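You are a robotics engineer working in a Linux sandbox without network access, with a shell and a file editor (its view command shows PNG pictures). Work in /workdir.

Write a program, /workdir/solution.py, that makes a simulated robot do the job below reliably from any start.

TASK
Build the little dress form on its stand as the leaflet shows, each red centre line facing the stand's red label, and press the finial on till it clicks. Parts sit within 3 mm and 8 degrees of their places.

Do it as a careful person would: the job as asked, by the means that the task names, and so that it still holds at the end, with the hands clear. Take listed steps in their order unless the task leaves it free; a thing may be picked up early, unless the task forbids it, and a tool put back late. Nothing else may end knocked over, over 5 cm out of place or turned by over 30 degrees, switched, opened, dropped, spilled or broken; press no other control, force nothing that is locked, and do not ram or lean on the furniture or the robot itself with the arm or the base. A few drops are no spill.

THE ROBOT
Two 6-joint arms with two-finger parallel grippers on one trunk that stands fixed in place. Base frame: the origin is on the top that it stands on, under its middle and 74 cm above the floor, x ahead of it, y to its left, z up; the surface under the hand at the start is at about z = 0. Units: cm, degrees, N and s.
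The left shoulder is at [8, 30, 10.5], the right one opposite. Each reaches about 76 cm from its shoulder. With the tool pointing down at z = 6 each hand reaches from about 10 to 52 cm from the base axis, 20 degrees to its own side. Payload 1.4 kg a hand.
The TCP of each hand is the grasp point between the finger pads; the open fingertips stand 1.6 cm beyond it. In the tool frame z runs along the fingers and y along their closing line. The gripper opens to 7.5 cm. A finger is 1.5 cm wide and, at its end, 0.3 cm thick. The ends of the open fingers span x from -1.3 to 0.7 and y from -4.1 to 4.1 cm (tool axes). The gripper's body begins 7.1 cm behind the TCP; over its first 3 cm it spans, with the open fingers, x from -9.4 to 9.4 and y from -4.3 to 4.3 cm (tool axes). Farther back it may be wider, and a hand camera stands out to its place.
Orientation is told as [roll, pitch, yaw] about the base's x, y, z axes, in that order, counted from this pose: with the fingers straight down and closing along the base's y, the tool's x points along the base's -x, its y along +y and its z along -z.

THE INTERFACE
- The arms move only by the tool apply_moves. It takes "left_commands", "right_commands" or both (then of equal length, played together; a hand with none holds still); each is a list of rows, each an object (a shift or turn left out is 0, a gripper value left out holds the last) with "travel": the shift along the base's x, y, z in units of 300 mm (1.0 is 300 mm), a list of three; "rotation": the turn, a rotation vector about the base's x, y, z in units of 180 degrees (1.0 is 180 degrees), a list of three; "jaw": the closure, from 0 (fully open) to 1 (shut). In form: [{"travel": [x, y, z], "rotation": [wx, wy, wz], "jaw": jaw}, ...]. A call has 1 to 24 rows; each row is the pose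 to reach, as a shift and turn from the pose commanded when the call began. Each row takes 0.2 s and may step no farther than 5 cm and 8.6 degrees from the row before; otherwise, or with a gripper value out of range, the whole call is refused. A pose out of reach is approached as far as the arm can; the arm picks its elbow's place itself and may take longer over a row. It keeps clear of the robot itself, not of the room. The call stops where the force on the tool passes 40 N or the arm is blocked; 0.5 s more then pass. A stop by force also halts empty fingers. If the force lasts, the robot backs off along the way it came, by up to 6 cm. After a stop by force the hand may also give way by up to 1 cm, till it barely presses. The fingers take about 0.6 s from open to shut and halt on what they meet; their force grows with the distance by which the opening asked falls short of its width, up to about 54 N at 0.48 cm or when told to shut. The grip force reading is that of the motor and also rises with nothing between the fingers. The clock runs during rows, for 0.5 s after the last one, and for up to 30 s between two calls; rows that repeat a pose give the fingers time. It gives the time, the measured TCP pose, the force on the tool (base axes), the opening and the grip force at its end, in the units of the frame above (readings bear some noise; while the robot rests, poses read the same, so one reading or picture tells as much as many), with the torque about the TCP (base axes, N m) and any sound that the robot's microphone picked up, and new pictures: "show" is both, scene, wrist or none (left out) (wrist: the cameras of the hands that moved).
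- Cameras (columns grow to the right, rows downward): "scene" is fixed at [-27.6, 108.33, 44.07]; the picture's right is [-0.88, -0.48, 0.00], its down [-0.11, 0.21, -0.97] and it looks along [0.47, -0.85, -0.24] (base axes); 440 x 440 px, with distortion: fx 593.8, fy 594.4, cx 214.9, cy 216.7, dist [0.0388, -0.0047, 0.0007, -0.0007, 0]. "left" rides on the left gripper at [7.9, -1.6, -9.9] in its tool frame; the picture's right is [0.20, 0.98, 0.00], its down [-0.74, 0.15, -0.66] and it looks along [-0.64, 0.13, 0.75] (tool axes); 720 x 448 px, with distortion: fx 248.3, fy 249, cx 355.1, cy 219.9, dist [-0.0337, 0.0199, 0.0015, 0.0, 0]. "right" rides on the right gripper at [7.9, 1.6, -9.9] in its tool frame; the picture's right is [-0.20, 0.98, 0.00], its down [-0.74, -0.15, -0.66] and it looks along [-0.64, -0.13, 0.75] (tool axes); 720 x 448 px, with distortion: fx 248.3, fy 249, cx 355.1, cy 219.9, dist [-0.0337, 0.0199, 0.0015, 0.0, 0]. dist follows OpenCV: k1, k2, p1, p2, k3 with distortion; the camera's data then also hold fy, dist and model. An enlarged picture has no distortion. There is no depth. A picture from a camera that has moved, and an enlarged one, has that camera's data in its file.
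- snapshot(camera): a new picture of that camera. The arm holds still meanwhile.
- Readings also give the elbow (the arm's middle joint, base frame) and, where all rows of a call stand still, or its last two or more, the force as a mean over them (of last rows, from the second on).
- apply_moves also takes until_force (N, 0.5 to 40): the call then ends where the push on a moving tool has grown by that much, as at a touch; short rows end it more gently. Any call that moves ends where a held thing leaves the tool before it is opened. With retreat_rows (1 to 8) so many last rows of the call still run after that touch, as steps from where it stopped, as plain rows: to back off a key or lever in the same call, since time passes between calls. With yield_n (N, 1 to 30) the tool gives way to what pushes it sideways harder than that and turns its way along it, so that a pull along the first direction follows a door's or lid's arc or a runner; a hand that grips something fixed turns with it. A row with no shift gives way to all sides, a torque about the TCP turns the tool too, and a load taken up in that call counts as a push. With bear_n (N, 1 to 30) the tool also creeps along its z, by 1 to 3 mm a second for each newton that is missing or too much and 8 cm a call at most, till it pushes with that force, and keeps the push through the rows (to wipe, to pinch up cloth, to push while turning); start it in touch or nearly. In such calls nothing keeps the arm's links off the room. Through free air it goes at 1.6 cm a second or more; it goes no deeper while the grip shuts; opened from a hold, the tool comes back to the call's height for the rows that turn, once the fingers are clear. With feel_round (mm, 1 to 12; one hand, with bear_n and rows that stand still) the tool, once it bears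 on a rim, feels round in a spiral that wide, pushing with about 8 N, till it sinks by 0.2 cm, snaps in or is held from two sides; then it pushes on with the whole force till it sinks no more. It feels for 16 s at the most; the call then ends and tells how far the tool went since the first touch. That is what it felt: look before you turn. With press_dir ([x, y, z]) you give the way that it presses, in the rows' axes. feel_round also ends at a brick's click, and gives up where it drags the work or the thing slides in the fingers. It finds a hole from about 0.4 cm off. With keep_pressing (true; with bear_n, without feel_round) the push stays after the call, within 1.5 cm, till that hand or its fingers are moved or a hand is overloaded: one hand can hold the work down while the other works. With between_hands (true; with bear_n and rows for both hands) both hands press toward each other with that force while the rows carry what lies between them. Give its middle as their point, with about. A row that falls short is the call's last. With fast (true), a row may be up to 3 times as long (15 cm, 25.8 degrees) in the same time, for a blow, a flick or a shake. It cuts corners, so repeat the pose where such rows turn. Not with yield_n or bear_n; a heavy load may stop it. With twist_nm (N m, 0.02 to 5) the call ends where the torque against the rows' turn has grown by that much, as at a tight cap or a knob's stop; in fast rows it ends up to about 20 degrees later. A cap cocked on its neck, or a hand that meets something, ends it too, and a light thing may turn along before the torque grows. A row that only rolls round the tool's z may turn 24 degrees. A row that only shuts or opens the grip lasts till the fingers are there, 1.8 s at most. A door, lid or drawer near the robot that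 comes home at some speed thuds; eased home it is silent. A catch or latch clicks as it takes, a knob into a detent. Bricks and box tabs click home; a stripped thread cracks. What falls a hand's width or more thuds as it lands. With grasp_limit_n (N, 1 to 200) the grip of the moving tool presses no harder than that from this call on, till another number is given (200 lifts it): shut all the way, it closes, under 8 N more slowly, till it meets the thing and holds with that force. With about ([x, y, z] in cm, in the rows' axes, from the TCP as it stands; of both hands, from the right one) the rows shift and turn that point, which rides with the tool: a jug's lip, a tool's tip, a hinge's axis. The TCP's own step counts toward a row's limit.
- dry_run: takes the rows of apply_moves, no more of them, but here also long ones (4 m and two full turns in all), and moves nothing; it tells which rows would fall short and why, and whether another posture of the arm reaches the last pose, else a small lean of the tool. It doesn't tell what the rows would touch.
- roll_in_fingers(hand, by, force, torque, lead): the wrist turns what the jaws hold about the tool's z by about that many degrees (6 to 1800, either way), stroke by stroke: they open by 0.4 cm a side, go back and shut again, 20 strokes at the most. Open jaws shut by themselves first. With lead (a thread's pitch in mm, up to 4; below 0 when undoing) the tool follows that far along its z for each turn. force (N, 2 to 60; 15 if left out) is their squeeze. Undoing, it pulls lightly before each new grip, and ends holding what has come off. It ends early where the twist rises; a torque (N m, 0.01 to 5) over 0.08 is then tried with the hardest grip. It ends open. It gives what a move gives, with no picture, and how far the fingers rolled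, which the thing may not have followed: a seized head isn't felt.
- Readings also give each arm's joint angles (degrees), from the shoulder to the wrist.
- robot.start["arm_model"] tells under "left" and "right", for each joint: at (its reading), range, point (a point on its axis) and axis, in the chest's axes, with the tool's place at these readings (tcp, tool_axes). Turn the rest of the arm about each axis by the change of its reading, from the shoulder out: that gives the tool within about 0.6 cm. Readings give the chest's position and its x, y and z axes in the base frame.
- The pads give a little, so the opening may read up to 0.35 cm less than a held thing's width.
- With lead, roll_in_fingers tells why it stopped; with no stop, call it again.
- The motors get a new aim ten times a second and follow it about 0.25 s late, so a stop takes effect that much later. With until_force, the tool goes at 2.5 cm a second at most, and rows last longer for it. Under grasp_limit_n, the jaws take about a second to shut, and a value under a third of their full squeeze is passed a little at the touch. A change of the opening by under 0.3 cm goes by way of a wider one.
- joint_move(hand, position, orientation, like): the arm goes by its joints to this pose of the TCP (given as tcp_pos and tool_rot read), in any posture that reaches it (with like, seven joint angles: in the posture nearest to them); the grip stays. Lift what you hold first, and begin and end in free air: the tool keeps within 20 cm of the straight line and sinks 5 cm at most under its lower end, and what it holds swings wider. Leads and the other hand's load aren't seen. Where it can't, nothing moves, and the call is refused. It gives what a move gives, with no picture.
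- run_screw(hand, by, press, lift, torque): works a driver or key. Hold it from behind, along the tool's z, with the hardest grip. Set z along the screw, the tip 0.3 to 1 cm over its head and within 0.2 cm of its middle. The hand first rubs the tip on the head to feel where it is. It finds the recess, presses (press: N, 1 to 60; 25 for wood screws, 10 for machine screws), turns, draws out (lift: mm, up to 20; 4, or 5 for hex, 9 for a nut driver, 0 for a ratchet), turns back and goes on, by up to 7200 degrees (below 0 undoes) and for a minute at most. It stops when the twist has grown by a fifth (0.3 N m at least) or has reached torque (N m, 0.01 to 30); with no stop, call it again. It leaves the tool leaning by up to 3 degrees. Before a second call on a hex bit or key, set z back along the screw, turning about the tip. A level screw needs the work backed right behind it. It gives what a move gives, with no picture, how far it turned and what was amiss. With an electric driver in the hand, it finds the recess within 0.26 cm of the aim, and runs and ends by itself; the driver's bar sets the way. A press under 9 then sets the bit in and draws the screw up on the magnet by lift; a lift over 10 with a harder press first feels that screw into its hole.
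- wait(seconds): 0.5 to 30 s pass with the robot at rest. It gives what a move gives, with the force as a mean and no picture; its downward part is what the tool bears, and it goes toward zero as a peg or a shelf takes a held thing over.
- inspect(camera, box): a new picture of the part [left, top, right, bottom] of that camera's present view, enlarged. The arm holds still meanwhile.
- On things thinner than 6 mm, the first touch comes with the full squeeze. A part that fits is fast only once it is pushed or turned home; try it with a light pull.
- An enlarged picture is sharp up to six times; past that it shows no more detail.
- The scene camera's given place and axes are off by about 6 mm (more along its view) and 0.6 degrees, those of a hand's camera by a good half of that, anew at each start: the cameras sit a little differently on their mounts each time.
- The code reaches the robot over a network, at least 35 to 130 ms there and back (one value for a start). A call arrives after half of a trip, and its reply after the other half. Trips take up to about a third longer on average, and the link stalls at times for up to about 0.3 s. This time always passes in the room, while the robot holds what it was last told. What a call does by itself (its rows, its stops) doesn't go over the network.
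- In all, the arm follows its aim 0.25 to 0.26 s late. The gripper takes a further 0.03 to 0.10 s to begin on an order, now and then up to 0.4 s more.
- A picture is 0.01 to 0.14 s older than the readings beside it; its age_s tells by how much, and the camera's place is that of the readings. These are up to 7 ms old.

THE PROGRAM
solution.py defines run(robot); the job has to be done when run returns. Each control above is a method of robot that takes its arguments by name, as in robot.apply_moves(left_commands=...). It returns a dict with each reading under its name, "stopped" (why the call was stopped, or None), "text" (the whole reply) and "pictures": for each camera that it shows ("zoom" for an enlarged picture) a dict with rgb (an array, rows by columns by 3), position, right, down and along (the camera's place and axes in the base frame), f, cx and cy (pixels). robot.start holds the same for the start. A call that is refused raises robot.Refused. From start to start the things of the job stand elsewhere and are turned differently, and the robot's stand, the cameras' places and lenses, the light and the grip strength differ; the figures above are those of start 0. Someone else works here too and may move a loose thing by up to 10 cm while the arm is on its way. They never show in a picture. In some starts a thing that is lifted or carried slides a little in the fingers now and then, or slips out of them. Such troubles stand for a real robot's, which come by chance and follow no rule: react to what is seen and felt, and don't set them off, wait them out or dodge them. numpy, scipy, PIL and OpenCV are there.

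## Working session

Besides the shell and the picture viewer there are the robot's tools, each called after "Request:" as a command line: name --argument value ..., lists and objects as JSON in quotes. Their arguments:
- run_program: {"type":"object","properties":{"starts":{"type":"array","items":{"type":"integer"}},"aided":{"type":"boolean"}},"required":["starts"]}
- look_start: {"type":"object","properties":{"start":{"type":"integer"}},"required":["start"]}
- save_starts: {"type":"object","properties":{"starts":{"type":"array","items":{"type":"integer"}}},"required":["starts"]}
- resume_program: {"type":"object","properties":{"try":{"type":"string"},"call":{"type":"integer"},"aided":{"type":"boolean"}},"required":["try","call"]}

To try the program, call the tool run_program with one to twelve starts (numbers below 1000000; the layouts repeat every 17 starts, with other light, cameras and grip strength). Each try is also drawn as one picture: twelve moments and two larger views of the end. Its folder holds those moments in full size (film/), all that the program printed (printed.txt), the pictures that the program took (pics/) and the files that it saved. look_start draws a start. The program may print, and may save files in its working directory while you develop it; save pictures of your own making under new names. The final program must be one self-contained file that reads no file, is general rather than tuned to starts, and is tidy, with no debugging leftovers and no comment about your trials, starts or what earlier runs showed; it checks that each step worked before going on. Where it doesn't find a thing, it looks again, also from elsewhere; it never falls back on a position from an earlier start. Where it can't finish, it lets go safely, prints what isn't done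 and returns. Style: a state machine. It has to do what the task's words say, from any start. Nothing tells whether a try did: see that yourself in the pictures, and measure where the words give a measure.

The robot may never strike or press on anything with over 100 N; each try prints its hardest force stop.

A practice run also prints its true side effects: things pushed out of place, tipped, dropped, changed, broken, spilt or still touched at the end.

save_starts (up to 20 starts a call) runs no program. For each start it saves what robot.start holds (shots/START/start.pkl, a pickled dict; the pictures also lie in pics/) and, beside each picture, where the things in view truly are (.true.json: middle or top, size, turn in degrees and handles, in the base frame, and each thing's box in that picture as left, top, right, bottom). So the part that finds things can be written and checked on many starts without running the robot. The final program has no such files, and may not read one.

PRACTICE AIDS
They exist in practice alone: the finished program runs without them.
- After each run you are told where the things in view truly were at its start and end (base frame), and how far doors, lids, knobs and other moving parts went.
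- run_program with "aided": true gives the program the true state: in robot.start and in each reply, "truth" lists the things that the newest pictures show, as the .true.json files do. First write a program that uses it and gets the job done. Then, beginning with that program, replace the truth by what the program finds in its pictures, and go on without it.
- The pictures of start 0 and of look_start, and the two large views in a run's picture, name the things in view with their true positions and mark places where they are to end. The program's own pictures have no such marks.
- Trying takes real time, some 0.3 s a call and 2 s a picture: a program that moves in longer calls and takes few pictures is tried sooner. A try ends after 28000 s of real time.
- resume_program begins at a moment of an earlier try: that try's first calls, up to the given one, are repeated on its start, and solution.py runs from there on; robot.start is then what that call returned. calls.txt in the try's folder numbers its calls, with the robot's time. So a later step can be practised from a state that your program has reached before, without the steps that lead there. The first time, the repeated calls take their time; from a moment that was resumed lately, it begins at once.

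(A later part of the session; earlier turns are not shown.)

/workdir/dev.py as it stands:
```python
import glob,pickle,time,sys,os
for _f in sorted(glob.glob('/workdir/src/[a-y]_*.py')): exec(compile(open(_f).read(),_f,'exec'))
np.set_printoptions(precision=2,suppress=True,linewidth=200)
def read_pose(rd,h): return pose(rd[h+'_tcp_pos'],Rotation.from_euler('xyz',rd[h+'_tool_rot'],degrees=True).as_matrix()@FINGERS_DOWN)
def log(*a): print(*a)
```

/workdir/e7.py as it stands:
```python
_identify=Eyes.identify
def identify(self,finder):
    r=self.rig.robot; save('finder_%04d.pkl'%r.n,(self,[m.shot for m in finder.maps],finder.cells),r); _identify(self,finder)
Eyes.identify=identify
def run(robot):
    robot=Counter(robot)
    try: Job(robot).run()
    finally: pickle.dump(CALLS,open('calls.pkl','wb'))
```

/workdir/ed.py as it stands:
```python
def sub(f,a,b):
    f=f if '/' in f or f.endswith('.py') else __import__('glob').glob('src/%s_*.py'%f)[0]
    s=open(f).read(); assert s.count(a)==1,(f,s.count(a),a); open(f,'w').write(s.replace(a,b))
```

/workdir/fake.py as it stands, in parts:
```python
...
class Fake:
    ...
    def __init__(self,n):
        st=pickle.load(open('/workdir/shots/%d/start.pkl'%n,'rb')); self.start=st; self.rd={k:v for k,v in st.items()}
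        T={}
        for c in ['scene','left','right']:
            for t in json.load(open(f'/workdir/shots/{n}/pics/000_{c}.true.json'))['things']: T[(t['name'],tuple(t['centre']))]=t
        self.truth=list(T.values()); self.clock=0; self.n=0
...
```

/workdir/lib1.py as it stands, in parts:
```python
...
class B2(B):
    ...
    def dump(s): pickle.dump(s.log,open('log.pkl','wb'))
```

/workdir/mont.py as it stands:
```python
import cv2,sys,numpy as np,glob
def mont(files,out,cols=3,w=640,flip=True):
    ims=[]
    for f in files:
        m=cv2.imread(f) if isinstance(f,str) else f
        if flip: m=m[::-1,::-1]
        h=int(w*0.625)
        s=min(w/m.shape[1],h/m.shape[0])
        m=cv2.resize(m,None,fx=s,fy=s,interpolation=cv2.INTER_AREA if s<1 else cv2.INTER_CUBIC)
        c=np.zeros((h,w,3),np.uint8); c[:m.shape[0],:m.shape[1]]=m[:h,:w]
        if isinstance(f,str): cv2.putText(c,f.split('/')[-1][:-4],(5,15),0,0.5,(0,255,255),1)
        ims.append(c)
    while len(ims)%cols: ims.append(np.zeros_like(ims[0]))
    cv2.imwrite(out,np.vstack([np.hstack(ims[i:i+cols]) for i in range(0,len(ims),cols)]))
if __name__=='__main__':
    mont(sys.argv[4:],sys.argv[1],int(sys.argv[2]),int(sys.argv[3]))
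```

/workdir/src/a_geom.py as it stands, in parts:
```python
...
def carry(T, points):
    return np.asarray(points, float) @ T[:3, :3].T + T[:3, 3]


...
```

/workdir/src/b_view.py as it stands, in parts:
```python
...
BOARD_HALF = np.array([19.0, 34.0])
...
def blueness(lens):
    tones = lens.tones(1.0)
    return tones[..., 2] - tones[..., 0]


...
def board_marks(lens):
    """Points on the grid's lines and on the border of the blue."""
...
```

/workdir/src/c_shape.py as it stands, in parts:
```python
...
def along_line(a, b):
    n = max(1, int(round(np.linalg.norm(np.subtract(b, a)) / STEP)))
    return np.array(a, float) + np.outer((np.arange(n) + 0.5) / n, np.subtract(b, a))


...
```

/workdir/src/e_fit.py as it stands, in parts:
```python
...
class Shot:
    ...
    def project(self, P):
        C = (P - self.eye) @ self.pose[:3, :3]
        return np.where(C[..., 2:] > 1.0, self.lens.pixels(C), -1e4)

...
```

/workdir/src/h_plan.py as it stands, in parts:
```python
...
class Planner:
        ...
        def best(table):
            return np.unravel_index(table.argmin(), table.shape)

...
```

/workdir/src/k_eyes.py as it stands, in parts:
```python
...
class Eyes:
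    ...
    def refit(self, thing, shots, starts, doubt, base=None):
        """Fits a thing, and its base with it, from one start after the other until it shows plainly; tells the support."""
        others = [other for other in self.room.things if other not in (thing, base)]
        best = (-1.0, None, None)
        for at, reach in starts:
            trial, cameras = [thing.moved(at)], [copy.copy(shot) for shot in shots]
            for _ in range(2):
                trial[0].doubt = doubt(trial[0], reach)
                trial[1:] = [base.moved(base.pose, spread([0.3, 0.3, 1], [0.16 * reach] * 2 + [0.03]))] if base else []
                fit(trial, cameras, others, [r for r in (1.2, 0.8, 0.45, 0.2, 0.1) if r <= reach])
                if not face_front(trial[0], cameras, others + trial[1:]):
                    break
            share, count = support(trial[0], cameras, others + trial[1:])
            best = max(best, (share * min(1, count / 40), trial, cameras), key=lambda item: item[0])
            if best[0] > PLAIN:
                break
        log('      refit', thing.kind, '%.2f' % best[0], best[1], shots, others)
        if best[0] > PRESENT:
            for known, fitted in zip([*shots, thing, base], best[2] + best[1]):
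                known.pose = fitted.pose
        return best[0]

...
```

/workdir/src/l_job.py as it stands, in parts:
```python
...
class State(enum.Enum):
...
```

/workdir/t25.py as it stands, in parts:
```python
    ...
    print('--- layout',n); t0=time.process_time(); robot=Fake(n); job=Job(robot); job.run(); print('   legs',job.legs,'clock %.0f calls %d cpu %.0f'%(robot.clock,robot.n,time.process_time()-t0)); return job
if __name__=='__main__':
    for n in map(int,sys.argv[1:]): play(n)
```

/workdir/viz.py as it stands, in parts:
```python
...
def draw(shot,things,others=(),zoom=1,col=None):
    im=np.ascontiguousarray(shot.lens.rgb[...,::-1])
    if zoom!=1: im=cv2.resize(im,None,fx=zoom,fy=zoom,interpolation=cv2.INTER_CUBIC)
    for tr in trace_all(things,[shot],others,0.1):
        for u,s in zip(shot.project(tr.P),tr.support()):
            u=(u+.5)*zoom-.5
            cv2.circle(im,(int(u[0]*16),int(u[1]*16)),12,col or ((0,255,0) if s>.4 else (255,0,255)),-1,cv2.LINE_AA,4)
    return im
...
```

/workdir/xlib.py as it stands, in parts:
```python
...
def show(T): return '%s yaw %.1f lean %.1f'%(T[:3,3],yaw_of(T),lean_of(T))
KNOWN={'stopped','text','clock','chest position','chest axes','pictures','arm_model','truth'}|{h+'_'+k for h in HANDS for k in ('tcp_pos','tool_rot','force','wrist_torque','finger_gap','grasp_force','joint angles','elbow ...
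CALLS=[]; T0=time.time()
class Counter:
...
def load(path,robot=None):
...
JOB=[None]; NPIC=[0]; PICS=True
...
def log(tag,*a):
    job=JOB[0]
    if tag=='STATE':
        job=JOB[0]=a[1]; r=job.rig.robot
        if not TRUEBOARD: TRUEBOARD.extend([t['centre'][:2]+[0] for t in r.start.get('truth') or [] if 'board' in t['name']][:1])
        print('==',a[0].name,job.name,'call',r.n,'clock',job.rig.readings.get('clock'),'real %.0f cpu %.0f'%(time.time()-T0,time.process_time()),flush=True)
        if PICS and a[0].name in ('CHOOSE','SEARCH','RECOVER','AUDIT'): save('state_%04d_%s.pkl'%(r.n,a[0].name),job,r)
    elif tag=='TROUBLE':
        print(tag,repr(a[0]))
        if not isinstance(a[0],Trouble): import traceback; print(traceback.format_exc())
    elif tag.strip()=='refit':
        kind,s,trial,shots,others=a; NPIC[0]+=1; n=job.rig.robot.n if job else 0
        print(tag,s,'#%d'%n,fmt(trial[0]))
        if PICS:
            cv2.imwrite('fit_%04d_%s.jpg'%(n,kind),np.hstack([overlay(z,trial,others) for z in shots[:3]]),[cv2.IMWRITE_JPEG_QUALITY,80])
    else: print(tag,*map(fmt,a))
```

```bash
cd /workdir && cat viz.py; ls runs/022_start27 | grep -v fit_ | head -80; ls runs/022_start27/pics | tail -5; grep -hE "refit.* (neck|arm) " runs/0{19,20,21,22}*/printed.txt | sed -E 's/.*refit ([0-9.]+) #([0-9]+) (neck|arm) \[[^]]*\] yaw ([-0-9.]+) lean ([0-9.]+) TRUE d\[[^]]*\] yaw ([-0-9]+) tilt ([0-9]+) \(own yaw ([-0-9]+)\)/\3 \2 \1 \6 \8 \5/' | awk '{d=$5-$4; while(d>180)d-=360; while(d<-180)d+=360; printf "%s#%s:%d(%s)  ", $1,$2,d,$3} END{print ""}'
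```

```text
exec(open('/workdir/dev.py').read())
exec(open('/workdir/xlib.py').read())
from mont import mont
def draw(shot,things,others=(),zoom=1,col=None):
    im=np.ascontiguousarray(shot.lens.rgb[...,::-1])
    if zoom!=1: im=cv2.resize(im,None,fx=zoom,fy=zoom,interpolation=cv2.INTER_CUBIC)
    for tr in trace_all(things,[shot],others,0.1):
        for u,s in zip(shot.project(tr.P),tr.support()):
            u=(u+.5)*zoom-.5
            cv2.circle(im,(int(u[0]*16),int(u[1]*16)),12,col or ((0,255,0) if s>.4 else (255,0,255)),-1,cv2.LINE_AA,4)
    return im
def survey(n):
    rig,shots,truth=load(sorted(glob.glob('/workdir/runs/*_start%d/survey.pkl'%n))[-1])
    b=[t for t in truth if 'board' in t['name']][0]; W=rig.room.board@inverse(pose(b['centre'][:2]+[0]))
    return rig,shots,truth,W
calls.pkl
calls.txt
film
film.png
finder_0041.pkl
finder_0624.pkl
finder_0646.pkl
pics
printed.txt
solution.py
state_0041_CHOOSE.pkl
state_0068_CHOOSE.pkl
state_0092_CHOOSE.pkl
state_0164_CHOOSE.pkl
state_0212_CHOOSE.pkl
state_0255_CHOOSE.pkl
state_0305_CHOOSE.pkl
state_0351_CHOOSE.pkl
state_0375_RECOVER.pkl
state_0376_CHOOSE.pkl
state_0388_CHOOSE.pkl
state_0435_CHOOSE.pkl
state_0464_CHOOSE.pkl
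state_0469_CHOOSE.pkl
state_0474_CHOOSE.pkl
state_0523_CHOOSE.pkl
state_0570_RECOVER.pkl
state_0572_CHOOSE.pkl
state_0575_RECOVER.pkl
state_0576_CHOOSE.pkl
state_0587_CHOOSE.pkl
state_0613_RECOVER.pkl
state_0614_CHOOSE.pkl
state_0614_SEARCH.pkl
state_0624_CHOOSE.pkl
state_0634_RECOVER.pkl
state_0636_CHOOSE.pkl
state_0636_SEARCH.pkl
state_0646_CHOOSE.pkl
state_0679_CHOOSE.pkl
state_0726_CHOOSE.pkl
state_0770_AUDIT.pkl
state_0770_CHOOSE.pkl
829_zoom.png
833_left.json
833_left.png
834_zoom.json
834_zoom.png
arm#46:0(0.92)  arm#61:0(0.96)  arm#68:1(0.94)  arm#348:0(0.60)  arm#363:-1(0.93)  arm#370:0(0.82)  arm#376:1(0.95)  arm#395:1(0.85)  arm#402:1(0.87)  arm#406:1(0.84)  arm#412:0(0.84)  arm#418:-2(0.80)  arm#424:0(0.83)  arm#436:-1(0.98)  arm#443:-2(0.92)  arm#448:-5(0.77)  arm#466:-1(0.81)  arm#472:-1(0.82)  arm#477:-2(0.84)  arm#483:-1(0.82)  arm#489:0(0.80)  neck#497:0(0.90)  neck#511:0(0.91)  neck#518:0(0.91)  neck#523:0(0.91)  neck#540:0(0.86)  neck#546:0(0.85)  neck#550:0(0.87)  neck#556:0(0.74)  neck#562:0(0.66)  arm#657:0(0.86)  arm#662:0(0.83)  neck#47:0(0.82)  neck#61:0(0.94)  neck#68:0(0.82)  arm#456:81(0.71)  arm#468:74(0.90)  arm#475:80(0.88)  arm#481:80(0.87)  arm#496:1(0.90)  arm#503:0(0.87)  arm#509:2(0.81)  arm#528:1(0.74)  arm#534:1(0.75)  arm#539:1(0.82)  arm#545:1(0.76)  arm#551:1(0.78)  arm#557:0(0.51)  arm#568:0(0.94)  arm#575:0(0.89)  arm#581:-3(0.77)  arm#599:-1(0.74)  arm#607:-1(0.78)  arm#612:-1(0.73)  arm#618:0(0.75)  arm#624:1(0.74)  neck#631:0(0.87)  neck#650:0(0.81)  neck#656:0(0.80)  neck#661:0(0.82)  neck#667:1(0.63)  neck#673:1(0.61)  arm#773:1(0.87)  arm#778:0(0.85)  arm#358:16(0.73)  arm#375:11(0.70)  arm#381:3(0.54)  arm#388:1(0.75)  arm#393:2(0.66)  arm#410:1(0.78)  arm#417:0(0.75)  arm#423:0(0.76)  arm#429:0(0.74)  arm#435:-2(0.76)  arm#442:15(0.68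)  arm#457:25(0.67)  arm#464:22(0.60)  arm#469:14(0.70)  arm#474:2(0.62)  arm#479:-1(0.56)  arm#498:-1(0.82)  arm#506:-1(0.81)  arm#511:-2(0.80)  arm#517:-2(0.78)  arm#523:1(0.71)  neck#529:-3(0.77)  neck#542:-4(0.74)  neck#548:-4(0.78)  neck#554:-16(0.70)  neck#561:-15(0.69)  neck#566:-14(0.69)  neck#570:-12(0.70)  neck#580:-23(0.73)  neck#587:-6(0.74)  neck#594:0(0.83)  neck#613:1(0.86)  neck#634:0(0.89)  neck#656:0(0.90)  neck#662:0(0.86)  neck#667:0(0.85)  neck#673:0(0.78)  neck#679:0(0.61)  arm#775:-5(0.89)  arm#780:-6(0.64)  neck#144:1(0.92)  neck#149:1(0.92)  neck#162:1(0.95)  neck#169:1(0.89)  arm#496:0(0.64)  arm#524:-80(0.55)  arm#537:-75(0.68)  arm#544:-79(0.71)  arm#550:-79(0.68)  arm#564:0(0.82)  arm#571:0(0.69)  arm#579:1(0.93)  arm#600:0(0.75)  arm#608:0(0.78)  arm#612:1(0.79)  arm#618:-1(0.80)  arm#624:-1(0.79)  arm#632:0(0.78)  arm#646:1(0.96)  arm#653:7(0.73)  arm#660:0(0.60)  arm#675:-1(0.71)  arm#683:-1(0.76)  arm#688:-1(0.81)  arm#692:-1(0.75)  arm#698:0(0.79)  arm#702:0(0.78)  arm#708:0(0.76)  arm#714:2(0.72)  neck#720:1(0.76)  neck#733:1(0.70)  neck#741:1(0.74)  neck#746:0(0.76)  neck#752:0(0.62)  neck#758:1(0.56)  arm#874:1(0.71)  arm#879:2(0.64)  arm#884:2(0.66)  arm#903:-19(0.62)  arm#924:-20(0.66)  arm#945:-21(0.57)  arm#966:-14(0.60)  arm#982:-11(0.84)  arm#989:-12(0.64)  
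```

```bash
cd /workdir && sed -n 1,30p runs/022_start27/calls.txt | cut -c1-150; ls runs/022_start27/pics | head -30; cat runs/022_start27/pics/834_zoom.json; cat dev.py; python3 -c "
import pickle
C=pickle.load(open('runs/022_start27/calls.pkl','rb'))
for c in C[:12]: print(c[0],c[1],[k for k in c[3] if 'taken' in k or 'cx' in k], {k:v for k,v in c[2].items() if 'commands' not in k})
print(C[-2][3].keys())
"
```

```text
1 3.9 s apply_moves
2 5.0 s wait
3 5.2 s snapshot
4 8.8 s apply_moves
5 10.1 s wait
6 10.2 s snapshot
7 15.1 s apply_moves
8 18.3 s apply_moves
9 19.4 s wait
10 19.5 s snapshot
11 22.2 s apply_moves
12 23.3 s wait
13 23.5 s snapshot
14 26.8 s apply_moves
15 27.9 s wait
16 28.1 s snapshot
17 32.2 s apply_moves
18 33.4 s wait
19 33.5 s snapshot
20 39.3 s apply_moves
21 40.3 s apply_moves
22 41.5 s wait
23 41.6 s snapshot
24 45.1 s apply_moves
25 50.8 s apply_moves
26 51.6 s apply_moves
27 52.8 s wait
28 52.9 s snapshot
29 56.4 s apply_moves
30 57.6 s wait
000_left.json
000_left.png
000_right.json
000_right.png
000_scene.json
000_scene.png
004_left.json
004_left.png
008_right.json
008_right.png
013_left.json
013_left.png
017_left.json
017_left.png
020_left.json
020_left.png
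024_left.json
024_left.png
029_left.json
029_left.png
036_right.json
036_right.png
040_right.json
040_right.png
044_right.json
044_right.png
049_right.json
049_right.png
053_right.json
053_right.png
{"position": [14.74, 11.75, 25.44], "right": [0.2985, 0.9346, -0.1936], "down": [0.1216, 0.164, 0.9789], "along": [0.9467, -0.3157, -0.0647], "f": 843.9, "cx": 507.4, "cy": 424.8, "age_s": 0.046}import glob,pickle,time,sys,os
for _f in sorted(glob.glob('/workdir/src/[a-y]_*.py')): exec(compile(open(_f).read(),_f,'exec'))
np.set_printoptions(precision=2,suppress=True,linewidth=200)
def read_pose(rd,h): return pose(rd[h+'_tcp_pos'],Rotation.from_euler('xyz',rd[h+'_tool_rot'],degrees=True).as_matrix()@FINGERS_DOWN)
def log(*a): print(*a)
1 apply_moves [] {}
2 wait [] {'seconds': 0.5}
3 snapshot ['taken'] {'camera': 'left'}
4 apply_moves [] {}
5 wait [] {'seconds': 0.5}
6 snapshot ['taken'] {'camera': 'right'}
7 apply_moves [] {}
8 apply_moves [] {}
9 wait [] {'seconds': 0.5}
10 snapshot ['taken'] {'camera': 'left'}
11 apply_moves [] {}
12 wait [] {'seconds': 0.5}
dict_keys(['stopped', '3.40 times; it has an f, cx and cy of its own', 'truth'])
```

```bash
cd /workdir && cat > replay.py <<'E'
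exec(open('/workdir/dev.py').read())
exec(open('/workdir/xlib.py').read())
import json
class Stop(BaseException): pass
class Replay:
    class Refused(Exception): pass
    def __init__(self,run,n,end=10**9,loose=False):
        self.run,self.n,self.end,self.loose=run,n,end,loose
        self.calls=pickle.load(open(run+'/calls.pkl','rb'))
        files=sorted((f for f in os.listdir(run+'/pics') if f.endswith('.png') and not f.startswith('000')),key=lambda f:int(f.split('_')[0]))
        shots=[c[0] for c in self.calls if c[1] in('snapshot','inspect')]
        self.files=dict(zip(shots[::-1],files[::-1])); self.by={c[0]:c for c in self.calls}
        self.start=dict(self.calls[0][3])
        if os.path.exists(run+'/start.pkl'): self.start=pickle.load(open(run+'/start.pkl','rb'))
    def picture(self,f):
        d=json.load(open(self.run+'/pics/'+f[:-4]+'.json')); d['rgb']=cv2.imread(self.run+'/pics/'+f)[...,::-1].copy(); return d
    def __getattr__(self,name):
        def g(**k):
            self.n+=1
            if self.n>self.end or self.n not in self.by: raise Stop('end')
            if self.by[self.n][1]!=name:
                if name=='apply_moves' and self.loose: self.n-=1; return {}
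                while self.loose and self.by[self.n][1] in('apply_moves','wait') and self.by[self.n][1]!=name:
                    JOB[0].rig.readings.update(self.by[self.n][3]); self.n+=1
                if self.by[self.n][1]!=name: raise Stop('diverged at %d: %s vs %s'%(self.n,name,self.by[self.n][1]))
            rep=dict(self.by[self.n][3])
            if self.n in self.files:
                f=self.files[self.n]; rep['pictures']={f[:-4].split('_')[1]:self.picture(f)}
            return rep
        return g
def replay(run,n,end,before=None,loose=True):
    run='/workdir/runs/'+run; os.makedirs('/tmp/rp',exist_ok=True); os.chdir('/tmp/rp')
    path=sorted(glob.glob(run+'/state_%04d_*.pkl'%n))[-1]; r=Replay(run,n,end,loose); job=load(path,r); JOB[0]=job
    if before: before(job)
    try: job.run(State[path[:-4].split('_',3)[-1]])
    except Stop as s: print('STOP',s)
    return job
if __name__=='__main__': replay(sys.argv[1],int(sys.argv[2]),int(sys.argv[3]))
E
python3 - <<'E'
import re
s=open('/workdir/xlib.py').read()
s=s.replace("""        kind,s,trial,shots,others=a;""","""        kind,s,trial,shots,others=a;""")
open('/workdir/xlib.py','w').write(s)
from ed import sub
sub('k',"best[0], best[1], shots, others)","best[0], best[1], best[2], others)")
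sub('e7.py',"    robot=Counter(robot)\n","    robot=Counter(robot); pickle.dump(robot.start,open('start.pkl','wb'))\n")
E
python3 replay.py 022_start27 523 555
```

```text
== CHOOSE second arm call 523 clock 730.4 real 0 cpu 1
   plan neck 4 left grip yaw 15 tilt 45 w 2.7 FINAL [32.02 -1.71 25.58] yaw -91.5 lean 0.2
== FETCH neck call 523 clock 730.4 real 2 cpu 2
      round neck 0.99
      refit 0.77 #529 neck [41.36 12.88  0.6 ] yaw -29.0 lean 0.6 TRUE d[ 0.04 -0.01  0.03] yaw -26 tilt 0 (own yaw -29)
   at [ 0.01 -0.03  0.05] [-0.2 -0.7  1. ]
   gap 2.53 2.656737943199781
== PRESENT neck call 533 clock 750.6 real 3 cpu 4
      refit 0.74 #542 neck [32.17 -1.6  29.1 ] yaw -91.5 lean 0.6 TRUE d[-0.01 -0.03  0.03] yaw -87 tilt 1 (own yaw -91)
   measure [0.19 3.52 0.67] base 0.77 [-0.2  1.  -0.8]
   slid 0.17 0.8
== LINE_UP neck call 542 clock 764.4 real 6 cpu 6
   settle [0.02 0.02 1.57] [-0.8  0.  -1. ]
      refit 0.78 #548 neck [31.89 -1.73 27.08] yaw -90.7 lean 0.4 TRUE d[0.08 0.06 0.02] yaw -87 tilt 1 (own yaw -91)
   measure [0.19 1.51 0.91] base 0.76 [ 0.2 -0.7  1.4]
   slid 0.07 1.0
== ENTER neck call 549 clock 771.4 real 6 cpu 7
   push 0.78 [ 0.06 -0.03  0.95] [-0.5 -0.3  1. ]
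   push 0.78 [ 0.09 -0.21  0.93] [ 2.1 -0.6  3.3]
      refit 0.70 #554 neck [32.16 -1.7  26.51] yaw -104.5 lean 0.7 TRUE d[-0.06  0.1  -0.06] yaw -88 tilt 1 (own yaw -104)
   measure [ 0.02  0.94 13.38] base 0.78 [ 1.  -0.1  2.3]
   slid 0.16 13.2
== SEAT neck call 554 clock 775.4 real 7 cpu 7
STOP end
```

```bash
cd /tmp/rp && python3 -c "
import cv2,numpy as np
def crop(f,x,y,w=110,h=130): return cv2.resize(cv2.imread(f)[y:y+h*1,x:x+w*1],None,fx=3.2,fy=3.2,interpolation=cv2.INTER_CUBIC)
a=cv2.imread('fit_0529_neck.jpg'); print(a.shape)
r1=np.hstack([crop('fit_0542_neck.jpg',240,265,140,170),crop('fit_0542_neck.jpg',1070,275,140,170),crop('fit_0554_neck.jpg',1050,235,140,170)])
r0=cv2.resize(a,(r1.shape[1],int(a.shape[0]*r1.shape[1]/a.shape[1])))
cv2.imwrite('/workdir/v/a.jpg',np.vstack([r0,r1]))"
```

```text
(450, 720, 3)
```

View /workdir/v/a.jpg

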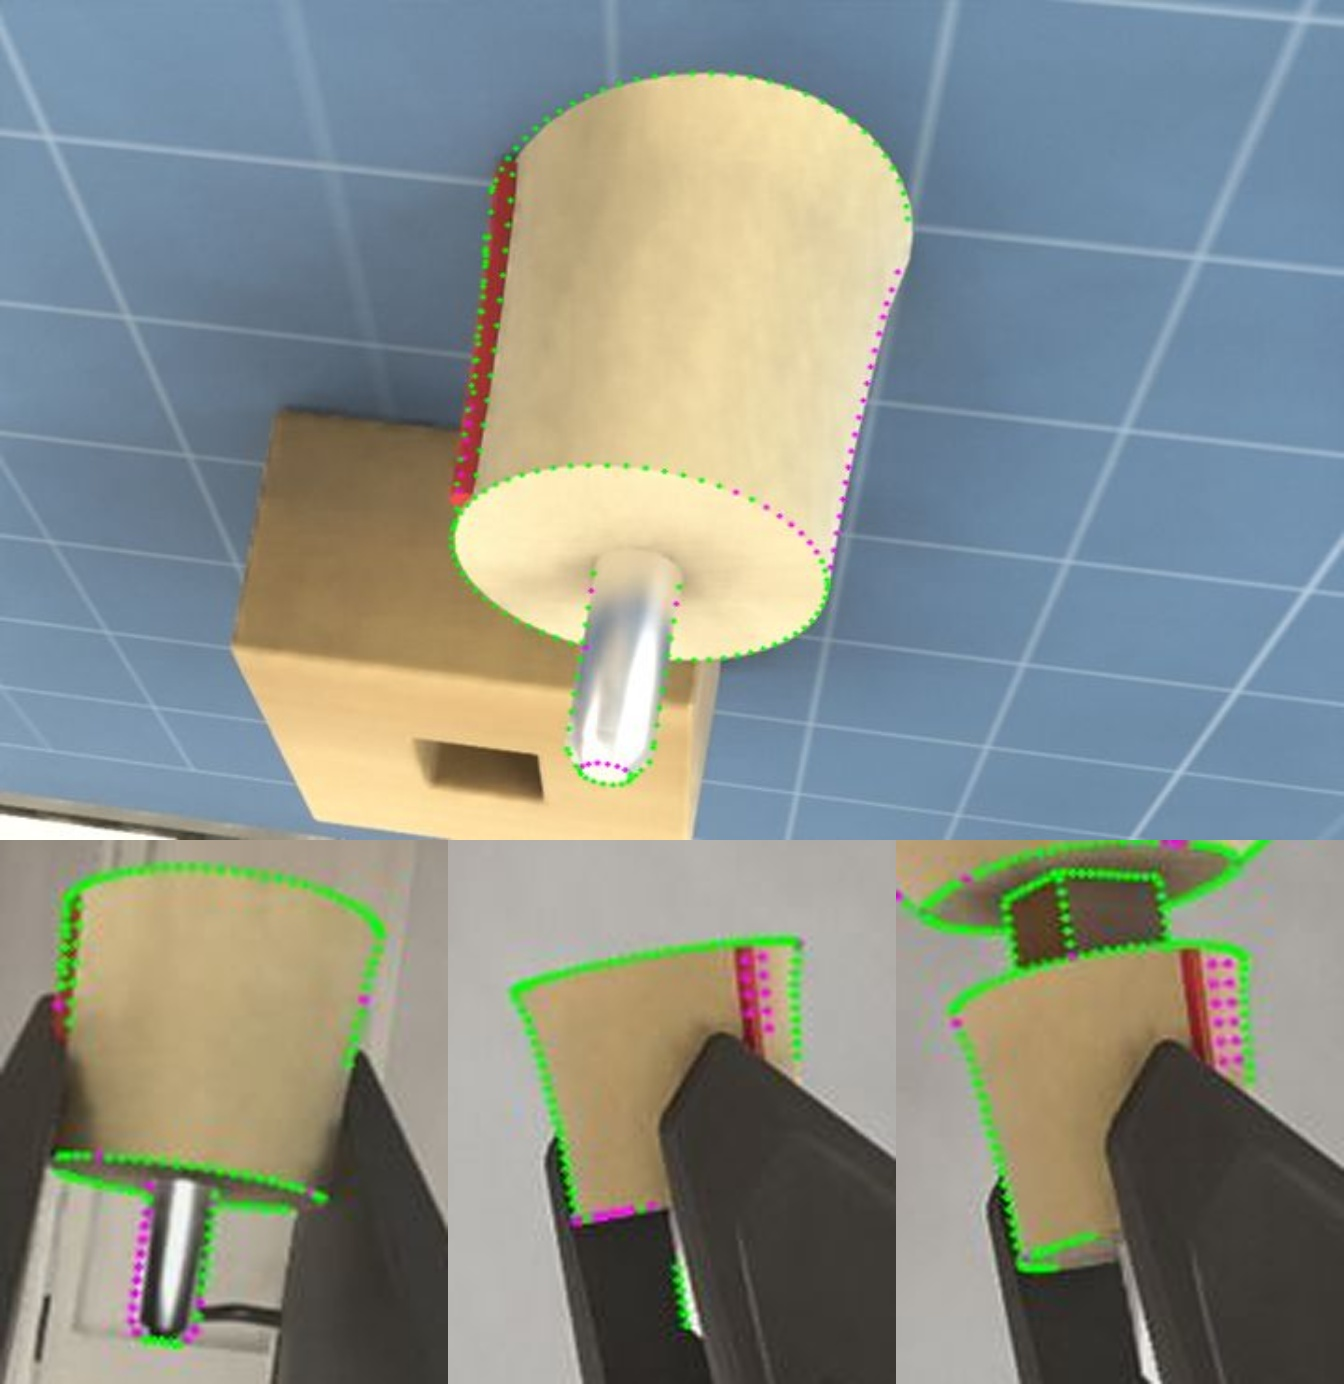

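```bash
cd /workdir && sed -n 1,62p runs/022_start29/printed.txt | cut -c1-170; awk '/== AUDIT/{p=1} /call 967/{p=0} p' runs/022_start29/printed.txt | cut -c1-170
```

```text
== SURVEY None call 0 clock 0.0 real 0 cpu 1
   [13] extra {'left hand out of reach, approached as far as the arm can': 'row 10 (row 10: joint 4 at its end (1 is at the shoulder); short by 0.3 cm and 3.0 degrees)'}
      find stand False [0.21 0.26 0.14]
      find holder False [0.54 0.54 0.16]
   found holder holder [46.02  1.47  0.59] yaw 89.3 lean 0.6
      find hip False [0.22 0.23 0.16]
      find bust False [0.38 0.33 0.2 ]
      find waist False [0.46 0.13 0.12]
      find cage False [0.32 0.32 0.13]
      find pole False [0.45 0.45 0.18 0.45]
      find arm False [0.57 0.47 0.38]
   found first arm arm [  7.57 -12.9   -0.02] yaw 77.2 lean 0.2 TRUE d[ 0.03 -0.04 -0.02] yaw 81 tilt 0 (own yaw 77)
      find arm False [0.37 0.25 0.26]
      find neck False [0.27 0.26 0.17]
      find finial False [0.63 0.25 0.14]
   found finial finial [ 8.15 -4.11  0.02] yaw -6.6 lean 0.2 TRUE d[-0.02 -0.04  0.03] yaw -55 tilt 0 (own yaw -7)
      find plate False [0.41 0.25 0.3 ]
      find stand True [0.21 0.26 0.14]
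      find hip True [0.22 0.23 0.16 0.21 0.16 0.26 0.22 0.24 0.14]
      find bust True [0.38 0.33 0.2  0.14 0.13 0.18 0.09 0.11 0.11]
      find waist True [0.46 0.13 0.12 0.16 0.14 0.14 0.13 0.13 0.25]
   found waist waist [30.06 23.04  0.55] yaw -85.1 lean 7.7 TRUE d[0.   0.07 0.02] yaw -85 tilt 8 (own yaw -85)
      find cage True [0.32 0.32 0.14 0.18 0.15 0.16 0.14 0.25 0.16]
      find pole True [0.45 0.45 0.18 0.45 0.22 0.32 0.38 0.31 0.25 0.34]
   found pole pole [46.1   1.43  0.51] yaw -2.2 lean 0.9 TRUE d[ 0.07 -0.04 -0.09] yaw -90 tilt 0 (own yaw -2)
      find arm True [0.37 0.25 0.26 0.18 0.27 0.38 0.3  0.25 0.18]
      find neck True [0.27 0.26 0.13 0.12 0.22 0.24 0.2  0.25 0.24]
      find plate True [0.41 0.25 0.3 ]
   found plate plate [13.57 32.22 -0.01] yaw 0.0 lean 0.0 TRUE d[-33.63  74.19  -0.61] yaw 65 tilt 0 (own yaw -0)
solution.py:366: RuntimeWarning: divide by zero encountered in divide
  scale = self.f / np.linalg.norm((M @ T[:3, :3])[:, :2], axis=1)
solution.py:367: RuntimeWarning: invalid value encountered in multiply
  return (M * D).sum(1) * scale, np.c_[np.cross(D, M), np.cross(D, direction)] * scale[:, None]
      find stand False [0.21 0.26 0.14]
      find hip False [0.24 0.23 0.16]
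      find bust False [0.39 0.33 0.1 ]
      find cage False [0.24 0.17 0.12]
      find arm False [0.37 0.25 0.26]
      find neck False [0.19 0.21 0.14]
      find stand True [0.21 0.26 0.14]
      find hip True [0.24 0.23 0.16 0.21 0.2  0.21 0.17 0.18 0.15]
      find bust True [0.39 0.33 0.1  0.12 0.11 0.09 0.1  0.11 0.15]
      find cage True [0.24 0.17 0.12 0.17 0.12 0.17 0.14 0.13 0.15]
      find arm True [0.37 0.25 0.26 0.17 0.26 0.29 0.25 0.27 0.27]
      find neck True [0.19 0.21 0.14 0.29 0.2  0.29 0.27 0.26 0.22]
      find stand False [0.24 0.26 0.13]
      find hip False [0.24 0.23 0.16]
      find bust False [0.32 0.33 0.16]
      find cage False [0.29 0.3  0.11]
      find arm False [0.49 0.35 0.34]
   found second arm arm [17.2  12.47  0.58] yaw -90.8 lean 0.4 TRUE d[ 0.04  0.06 -0.02] yaw -91 tilt 0 (own yaw -91)
      find neck False [0.21 0.19 0.11]
      find stand True [0.24 0.26 0.1 ]
      find hip True [0.24 0.23 0.16 0.21 0.2  0.21 0.17 0.18 0.23]
      find bust True [0.32 0.33 0.16 0.12 0.12 0.11 0.12 0.1  0.1 ]
      find cage True [0.35 0.29 0.1  0.26 0.14 0.26 0.12 0.15 0.11]
      find neck True [0.21 0.19 0.11 0.29 0.2  0.29 0.27 0.26 0.22]
== CHOOSE None call 73 clock 195.7 real 543 cpu 337
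== SEARCH None call 73 clock 195.7 real 543 cpu 337
      find stand False [0.36 0.18 0.18]
      find hip False [0.3  0.3  0.12]
      find bust False [0.5  0.45 0.1 ]
== AUDIT finial call 869 clock 1441.4 real 2208 cpu 496
      refit 0.71 #874 arm [ 32.17 -17.39  17.54] yaw -89.0 lean 4.2 TRUE d[ 0.26  0.12 -0.14] yaw -90 tilt 5 (own yaw -89)
   check first arm [ 0.28 -0.03  4.24] arm [ 32.17 -17.39  17.54] yaw -89.0 lean 4.2 TRUE d[ 0.26  0.12 -0.14] yaw -90 tilt 5 (own yaw -89)
      refit 0.64 #879 arm [32.11 -5.81 17.53] yaw 91.7 lean 3.2 TRUE d[ 0.32 -0.22 -0.15] yaw 90 tilt 5 (own yaw 92)
   check second arm [ 0.45 -0.09  3.55] arm [32.11 -5.81 17.53] yaw 91.7 lean 3.2 TRUE d[ 0.32 -0.22 -0.15] yaw 90 tilt 5 (own yaw 92)
== CHOOSE finial call 879 clock 1461.7 real 2237 cpu 499
   plan second arm 4 left grip yaw 180 tilt 45 w 2.7 FINAL [31.95 -5.22 17.71] yaw 90.5 lean 0.2
== FETCH second arm call 879 clock 1461.7 real 2238 cpu 499
      refit 0.66 #884 arm [32.04 -5.64 17.61] yaw 92.4 lean 3.2 TRUE d[ 0.18 -0.04 -0.08] yaw 90 tilt 5 (own yaw 92)
   at [-0.08  0.04  0.11] [ 0.2 -1.4  0.1]
   gap 2.53 2.7011543194931753
== PRESENT second arm call 894 clock 1481.7 real 2265 cpu 500
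      refit 0.62 #903 arm [32.02 -5.03 20.58] yaw 70.0 lean 0.8 TRUE d[-0.15  0.13 -0.02] yaw 89 tilt 1 (own yaw 70)
   measure [ 0.94  2.89 16.05] base 0.16 [ 0.3 -0.1 -1.5]
TROUBLE Trouble('the bust has moved')
== RECOVER second arm call 903 clock 1492.3 real 2289 cpu 502
== CHOOSE second arm call 904 clock 1494.0 real 2291 cpu 502
== SEARCH second arm call 904 clock 1494.0 real 2291 cpu 502
      find stand False [0.5  0.23 0.18]
   found stand stand [ 32.   -11.5    0.67] yaw -89.6 lean 0.6 TRUE d[0.03 0.04 0.04] yaw -90 tilt 0 (own yaw -90)
== CHOOSE second arm call 914 clock 1512.9 real 2328 cpu 508
   plan second arm 4 left grip yaw -159 tilt 44 w 2.5 FINAL [32.48 -5.16 17.77] yaw 85.7 lean 0.5
== PRESENT second arm call 914 clock 1512.9 real 2329 cpu 509
      refit 0.66 #924 arm [32.39 -5.09 20.7 ] yaw 84.5 lean 1.1 TRUE d[-0.24  0.12  0.1 ] yaw 104 tilt 1 (own yaw 84)
   measure [0.53 2.96 2.11] base 0.16 [ 0.  -0.9  0.1]
TROUBLE Trouble('the bust has moved')
== RECOVER second arm call 924 clock 1531.1 real 2369 cpu 512
== CHOOSE second arm call 925 clock 1532.7 real 2371 cpu 512
== SEARCH second arm call 925 clock 1532.7 real 2371 cpu 512
      find stand False [0.51 0.17 0.33]
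   found stand stand [ 32.   -11.5    0.67] yaw -89.6 lean 0.6 TRUE d[0.04 0.05 0.04] yaw -90 tilt 0 (own yaw -90)
== CHOOSE second arm call 935 clock 1552.5 real 2419 cpu 519
   plan second arm 4 left grip yaw -159 tilt 44 w 2.5 FINAL [32.84 -5.37 17.73] yaw 86.5 lean 0.6
== PRESENT second arm call 935 clock 1552.5 real 2420 cpu 520
      refit 0.57 #945 arm [32.3  -5.45 20.92] yaw 84.9 lean 0.9 TRUE d[-0.65 -0.16  0.21] yaw 106 tilt 1 (own yaw 85)
   measure [0.4  3.17 6.35] base 0.21 [ 0.2 -0.4 -1.1]
TROUBLE Trouble('the bust has moved')
== RECOVER second arm call 945 clock 1570.1 real 2466 cpu 522
== CHOOSE second arm call 946 clock 1571.8 real 2469 cpu 522
== SEARCH second arm call 946 clock 1571.8 real 2469 cpu 522
   [951] extra {'heard': 'thud, thud'}
      find stand False [0.5  0.17 0.16]
   found stand stand [ 32.   -11.52   0.69] yaw -89.7 lean 0.5 TRUE d[0.03 0.03 0.06] yaw -90 tilt 0 (own yaw -90)
== CHOOSE second arm call 956 clock 1592.7 real 2515 cpu 529
   plan second arm 4 left grip yaw -158 tilt 44 w 2.5 FINAL [32.46 -5.47 17.75] yaw 91.2 lean 0.4
== PRESENT second arm call 956 clock 1592.7 real 2516 cpu 530
      refit 0.60 #966 arm [32.85 -5.84 21.18] yaw 97.1 lean 2.2 TRUE d[-0.09  0.05  0.19] yaw 111 tilt 1 (own yaw 97)
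   measure [0.14 3.5  9.51] base 0.08 [ 0.5 -0.4 -0.2]
TROUBLE Trouble('the bust has moved')
== RECOVER second arm call 966 clock 1608.2 real 2538 cpu 532
```

```bash
cd /workdir/runs/022_start29 && python3 -c "
import cv2,numpy as np,glob
ims=[cv2.imread(glob.glob('fit_%04d_*.jpg'%n)[0]) for n in (903,924,945)]
cv2.imwrite('/workdir/v/a.jpg',np.vstack(ims))"
```

```text
(no output)
```

View /workdir/v/a.jpg

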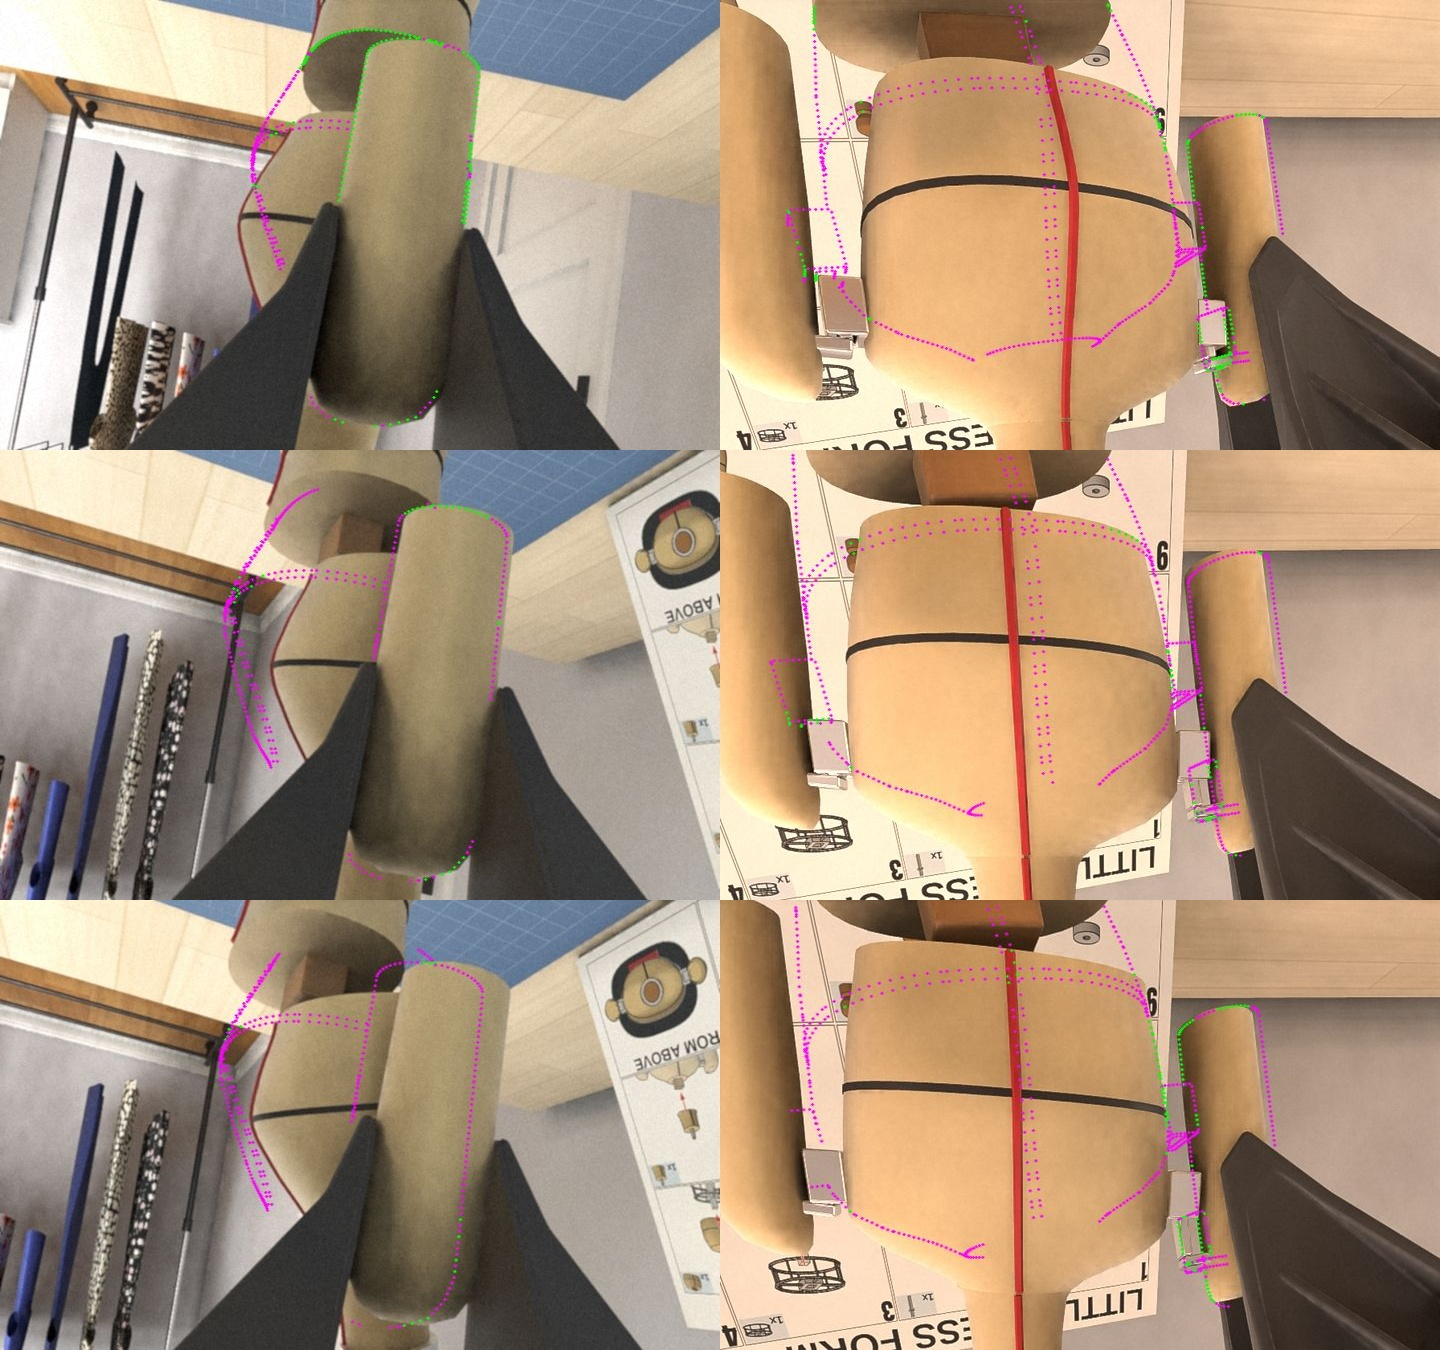

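```bash
cd /workdir && ls runs/022_start29/finder* && cat > t34.py <<'E'
exec(open('/workdir/viz.py').read())
f=sorted(glob.glob('runs/%s/finder*'%sys.argv[1]))[int(sys.argv[2])]
eyes,shots,cells=load(f)
print(show(eyes.room.board))
job=load(sorted(glob.glob('runs/%s/state_%s*'%(sys.argv[1],sys.argv[3])))[0])
things=list(job.parts.values())
ims=[]
for s in shots:
    print(s.located,s.eye,np.sqrt(np.diag(s.doubt))*[57,57,57,1,1,1],s.grey)
    im=draw(s,things)
    B=eyes.room.board
    for a,b in [((-1,-1),(1,-1)),((1,-1),(1,1)),((1,1),(-1,1)),((-1,1),(-1,-1))]:
        P=carry(B,along_line([*(BOARD_HALF*a),.6],[*(BOARD_HALF*b),.6])[::6])
        for u in s.project(P): cv2.circle(im,(int(u[0]),int(u[1])),1,(0,255,255),-1)
    cv2.putText(im,'%d %s'%(len(ims),s.located),(5,20),0,.7,(0,0,255),2); ims.append(im)
while len(ims)%3: ims.append(ims[0]*0)
cv2.imwrite('v/a.jpg',cv2.resize(np.vstack([np.hstack(ims[i:i+3]) for i in range(0,len(ims),3)]),None,fx=.85,fy=.85,interpolation=cv2.INTER_AREA))
E
python3 t34.py 022_start29 0 0; ls runs/022_start29/state* | head
```

```text
runs/022_start29/finder_0051.pkl
runs/022_start29/finder_0063.pkl
runs/022_start29/finder_0073.pkl
runs/022_start29/finder_0096.pkl
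runs/022_start29/finder_0116.pkl
runs/022_start29/finder_0139.pkl
runs/022_start29/finder_0238.pkl
runs/022_start29/finder_0249.pkl
runs/022_start29/finder_0272.pkl
runs/022_start29/finder_0517.pkl
runs/022_start29/finder_0914.pkl
runs/022_start29/finder_0935.pkl
runs/022_start29/finder_0956.pkl
runs/022_start29/finder_0977.pkl
[ 35.98 -11.52   0.  ] yaw 0.1 lean 0.0
True [31.55 28.59 23.34] [0.07 0.06 0.04 0.03 0.02 0.03] 0.11681654
False [ 30.07 -27.2   21.47] [2.8  4.49 4.31 2.28 2.62 1.52] 0.0
True [19.   33.45 27.02] [0.08 0.07 0.04 0.04 0.03 0.04] 0.11781226
False [ 17.05 -30.97  26.13] [2.81 4.6  4.2  2.41 2.29 1.22] 0.0
True [17.36 28.15 26.67] [0.07 0.08 0.04 0.04 0.04 0.04] 0.117614746
False [ 14.26 -24.27  26.22] [2.9  4.47 4.27 2.36 2.27 1.14] 0.0
True [23.11 36.35 26.74] [0.11 0.09 0.06 0.05 0.05 0.05] 0.1174717
False [ 21.32 -34.47  25.91] [2.8  4.67 4.13 2.48 2.36 1.39] 0.0
True [-0.83  6.62 23.7 ] [0.08 0.13 0.06 0.05 0.05 0.07] 0.11539487
True [17.6   5.1  23.58] [0.06 0.1  0.04 0.04 0.03 0.03] 0.11622442
True [31.13  6.41 23.93] [0.04 0.08 0.03 0.03 0.02 0.02] 0.11551341
True [14.72 30.83 23.92] [0.1  0.08 0.05 0.04 0.04 0.05] 0.115467414
True [ 2.92  5.18 24.  ] [0.06 0.06 0.04 0.02 0.03 0.04] 0.11229876
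False [ 22.39 -25.53  23.82] [2.97 4.44 4.25 2.39 2.39 1.38] 0.0
False [ 34.24 -32.65  23.51] [3.16 4.32 4.23 2.4  2.75 1.8 ] 0.0
False [18.14 -6.53 23.61] [4.22 3.25 4.26 2.51 2.44 1.53] 0.0
False [ 15.61 -45.7   23.54] [3.64 3.94 4.22 2.5  2.37 1.45] 0.0
False [  7.48 -21.49  23.97] [3.34 4.14 4.29 2.3  2.24 1.06] 0.0
runs/022_start29/state_0073_CHOOSE.pkl
runs/022_start29/state_0073_SEARCH.pkl
runs/022_start29/state_0116_RECOVER.pkl
runs/022_start29/state_0117_CHOOSE.pkl
runs/022_start29/state_0117_SEARCH.pkl
runs/022_start29/state_0139_CHOOSE.pkl
runs/022_start29/state_0144_CHOOSE.pkl
runs/022_start29/state_0169_CHOOSE.pkl
runs/022_start29/state_0219_CHOOSE.pkl
runs/022_start29/state_0225_SEARCH.pkl
```

```bash
cd /workdir && python3 t34.py 022_start29 0 0139 > /dev/null
```

```text
(no output)
```

View /workdir/v/a.jpg

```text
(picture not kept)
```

```bash
cd /workdir && cat > t35.py <<'E'
exec(open('/workdir/viz.py').read())
eyes,shots,cells=load('runs/022_start29/finder_0051.pkl')
ims=[]
for i,s in enumerate(shots):
    b=blueness(s.lens); m=board_marks(s.lens)
    print(i,s.located,np.percentile(b[b>0.05],[10,50,90]),(b>.2).mean().round(2),(b>.1).mean().round(2),None if m is None else (len(m[0][0]),len(m[1][0])))
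E
python3 t35.py
```

```text
0 True [0.27 0.35 0.4 ] 0.28 0.29 (1935, 1017)
1 False [0.16 0.2  0.25] 0.2 0.37 (1472, 2749)
2 True [0.29 0.34 0.37] 0.14 0.15 (725, 1053)
3 False [0.15 0.22 0.26] 0.2 0.25 (1961, 1520)
4 True [0.28 0.34 0.4 ] 0.2 0.2 (863, 1409)
5 False [0.17 0.22 0.27] 0.17 0.25 (2108, 1233)
6 True [0.23 0.34 0.37] 0.12 0.12 (440, 875)
7 False [0.18 0.23 0.26] 0.18 0.21 (2063, 1838)
8 True [0.24 0.35 0.43] 0.13 0.14 (464, 1303)
9 True [0.14 0.32 0.37] 0.14 0.2 (1401, 592)
10 True [0.31 0.35 0.42] 0.25 0.25 (1870, 1139)
11 True [0.14 0.33 0.38] 0.12 0.15 (464, 1082)
12 True [0.32 0.39 0.43] 0.21 0.21 (1062, 752)
13 False [0.16 0.18 0.21] 0.05 0.19 (136, 406)
14 False [0.14 0.17 0.2 ] 0.01 0.1 (1, 38)
15 False [0.19 0.25 0.28] 0.19 0.21 (2961, 765)
16 False [0.15 0.21 0.25] 0.14 0.24 (1417, 1818)
17 False [0.15 0.2  0.26] 0.17 0.32 (1547, 1481)
```

Request:
save_starts --starts '[100,101,102,103,104,105,106,107,108,109,110,111,112,113,114,115,116,117,118,119]'

```text
shots/100: start.pkl, pics/000_scene.true.json, pics/000_right.true.json, pics/000_left.true.json
shots/101: start.pkl, pics/000_scene.true.json, pics/000_right.true.json, pics/000_left.true.json
shots/102: start.pkl, pics/000_scene.true.json, pics/000_right.true.json, pics/000_left.true.json
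shots/103: start.pkl, pics/000_scene.true.json, pics/000_right.true.json, pics/000_left.true.json
shots/104: start.pkl, pics/000_scene.true.json, pics/000_right.true.json, pics/000_left.true.json
shots/105: start.pkl, pics/000_scene.true.json, pics/000_right.true.json, pics/000_left.true.json
shots/106: start.pkl, pics/000_scene.true.json, pics/000_right.true.json, pics/000_left.true.json
shots/107: start.pkl, pics/000_scene.true.json, pics/000_right.true.json, pics/000_left.true.json
shots/108: start.pkl, pics/000_scene.true.json, pics/000_right.true.json, pics/000_left.true.json
shots/109: start.pkl, pics/000_scene.true.json, pics/000_right.true.json, pics/000_left.true.json
shots/110: start.pkl, pics/000_scene.true.json, pics/000_right.true.json, pics/000_left.true.json
shots/111: start.pkl, pics/000_scene.true.json, pics/000_right.true.json, pics/000_left.true.json
shots/112: start.pkl, pics/000_scene.true.json, pics/000_right.true.json, pics/000_left.true.json
shots/113: start.pkl, pics/000_scene.true.json, pics/000_right.true.json, pics/000_left.true.json
shots/114: start.pkl, pics/000_scene.true.json, pics/000_right.true.json, pics/000_left.true.json
shots/115: start.pkl, pics/000_scene.true.json, pics/000_right.true.json, pics/000_left.true.json
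shots/116: start.pkl, pics/000_scene.true.json, pics/000_right.true.json, pics/000_left.true.json
shots/117: start.pkl, pics/000_scene.true.json, pics/000_right.true.json, pics/000_left.true.json
shots/118: start.pkl, pics/000_scene.true.json, pics/000_right.true.json, pics/000_left.true.json
shots/119: start.pkl, pics/000_scene.true.json, pics/000_right.true.json, pics/000_left.true.json
```

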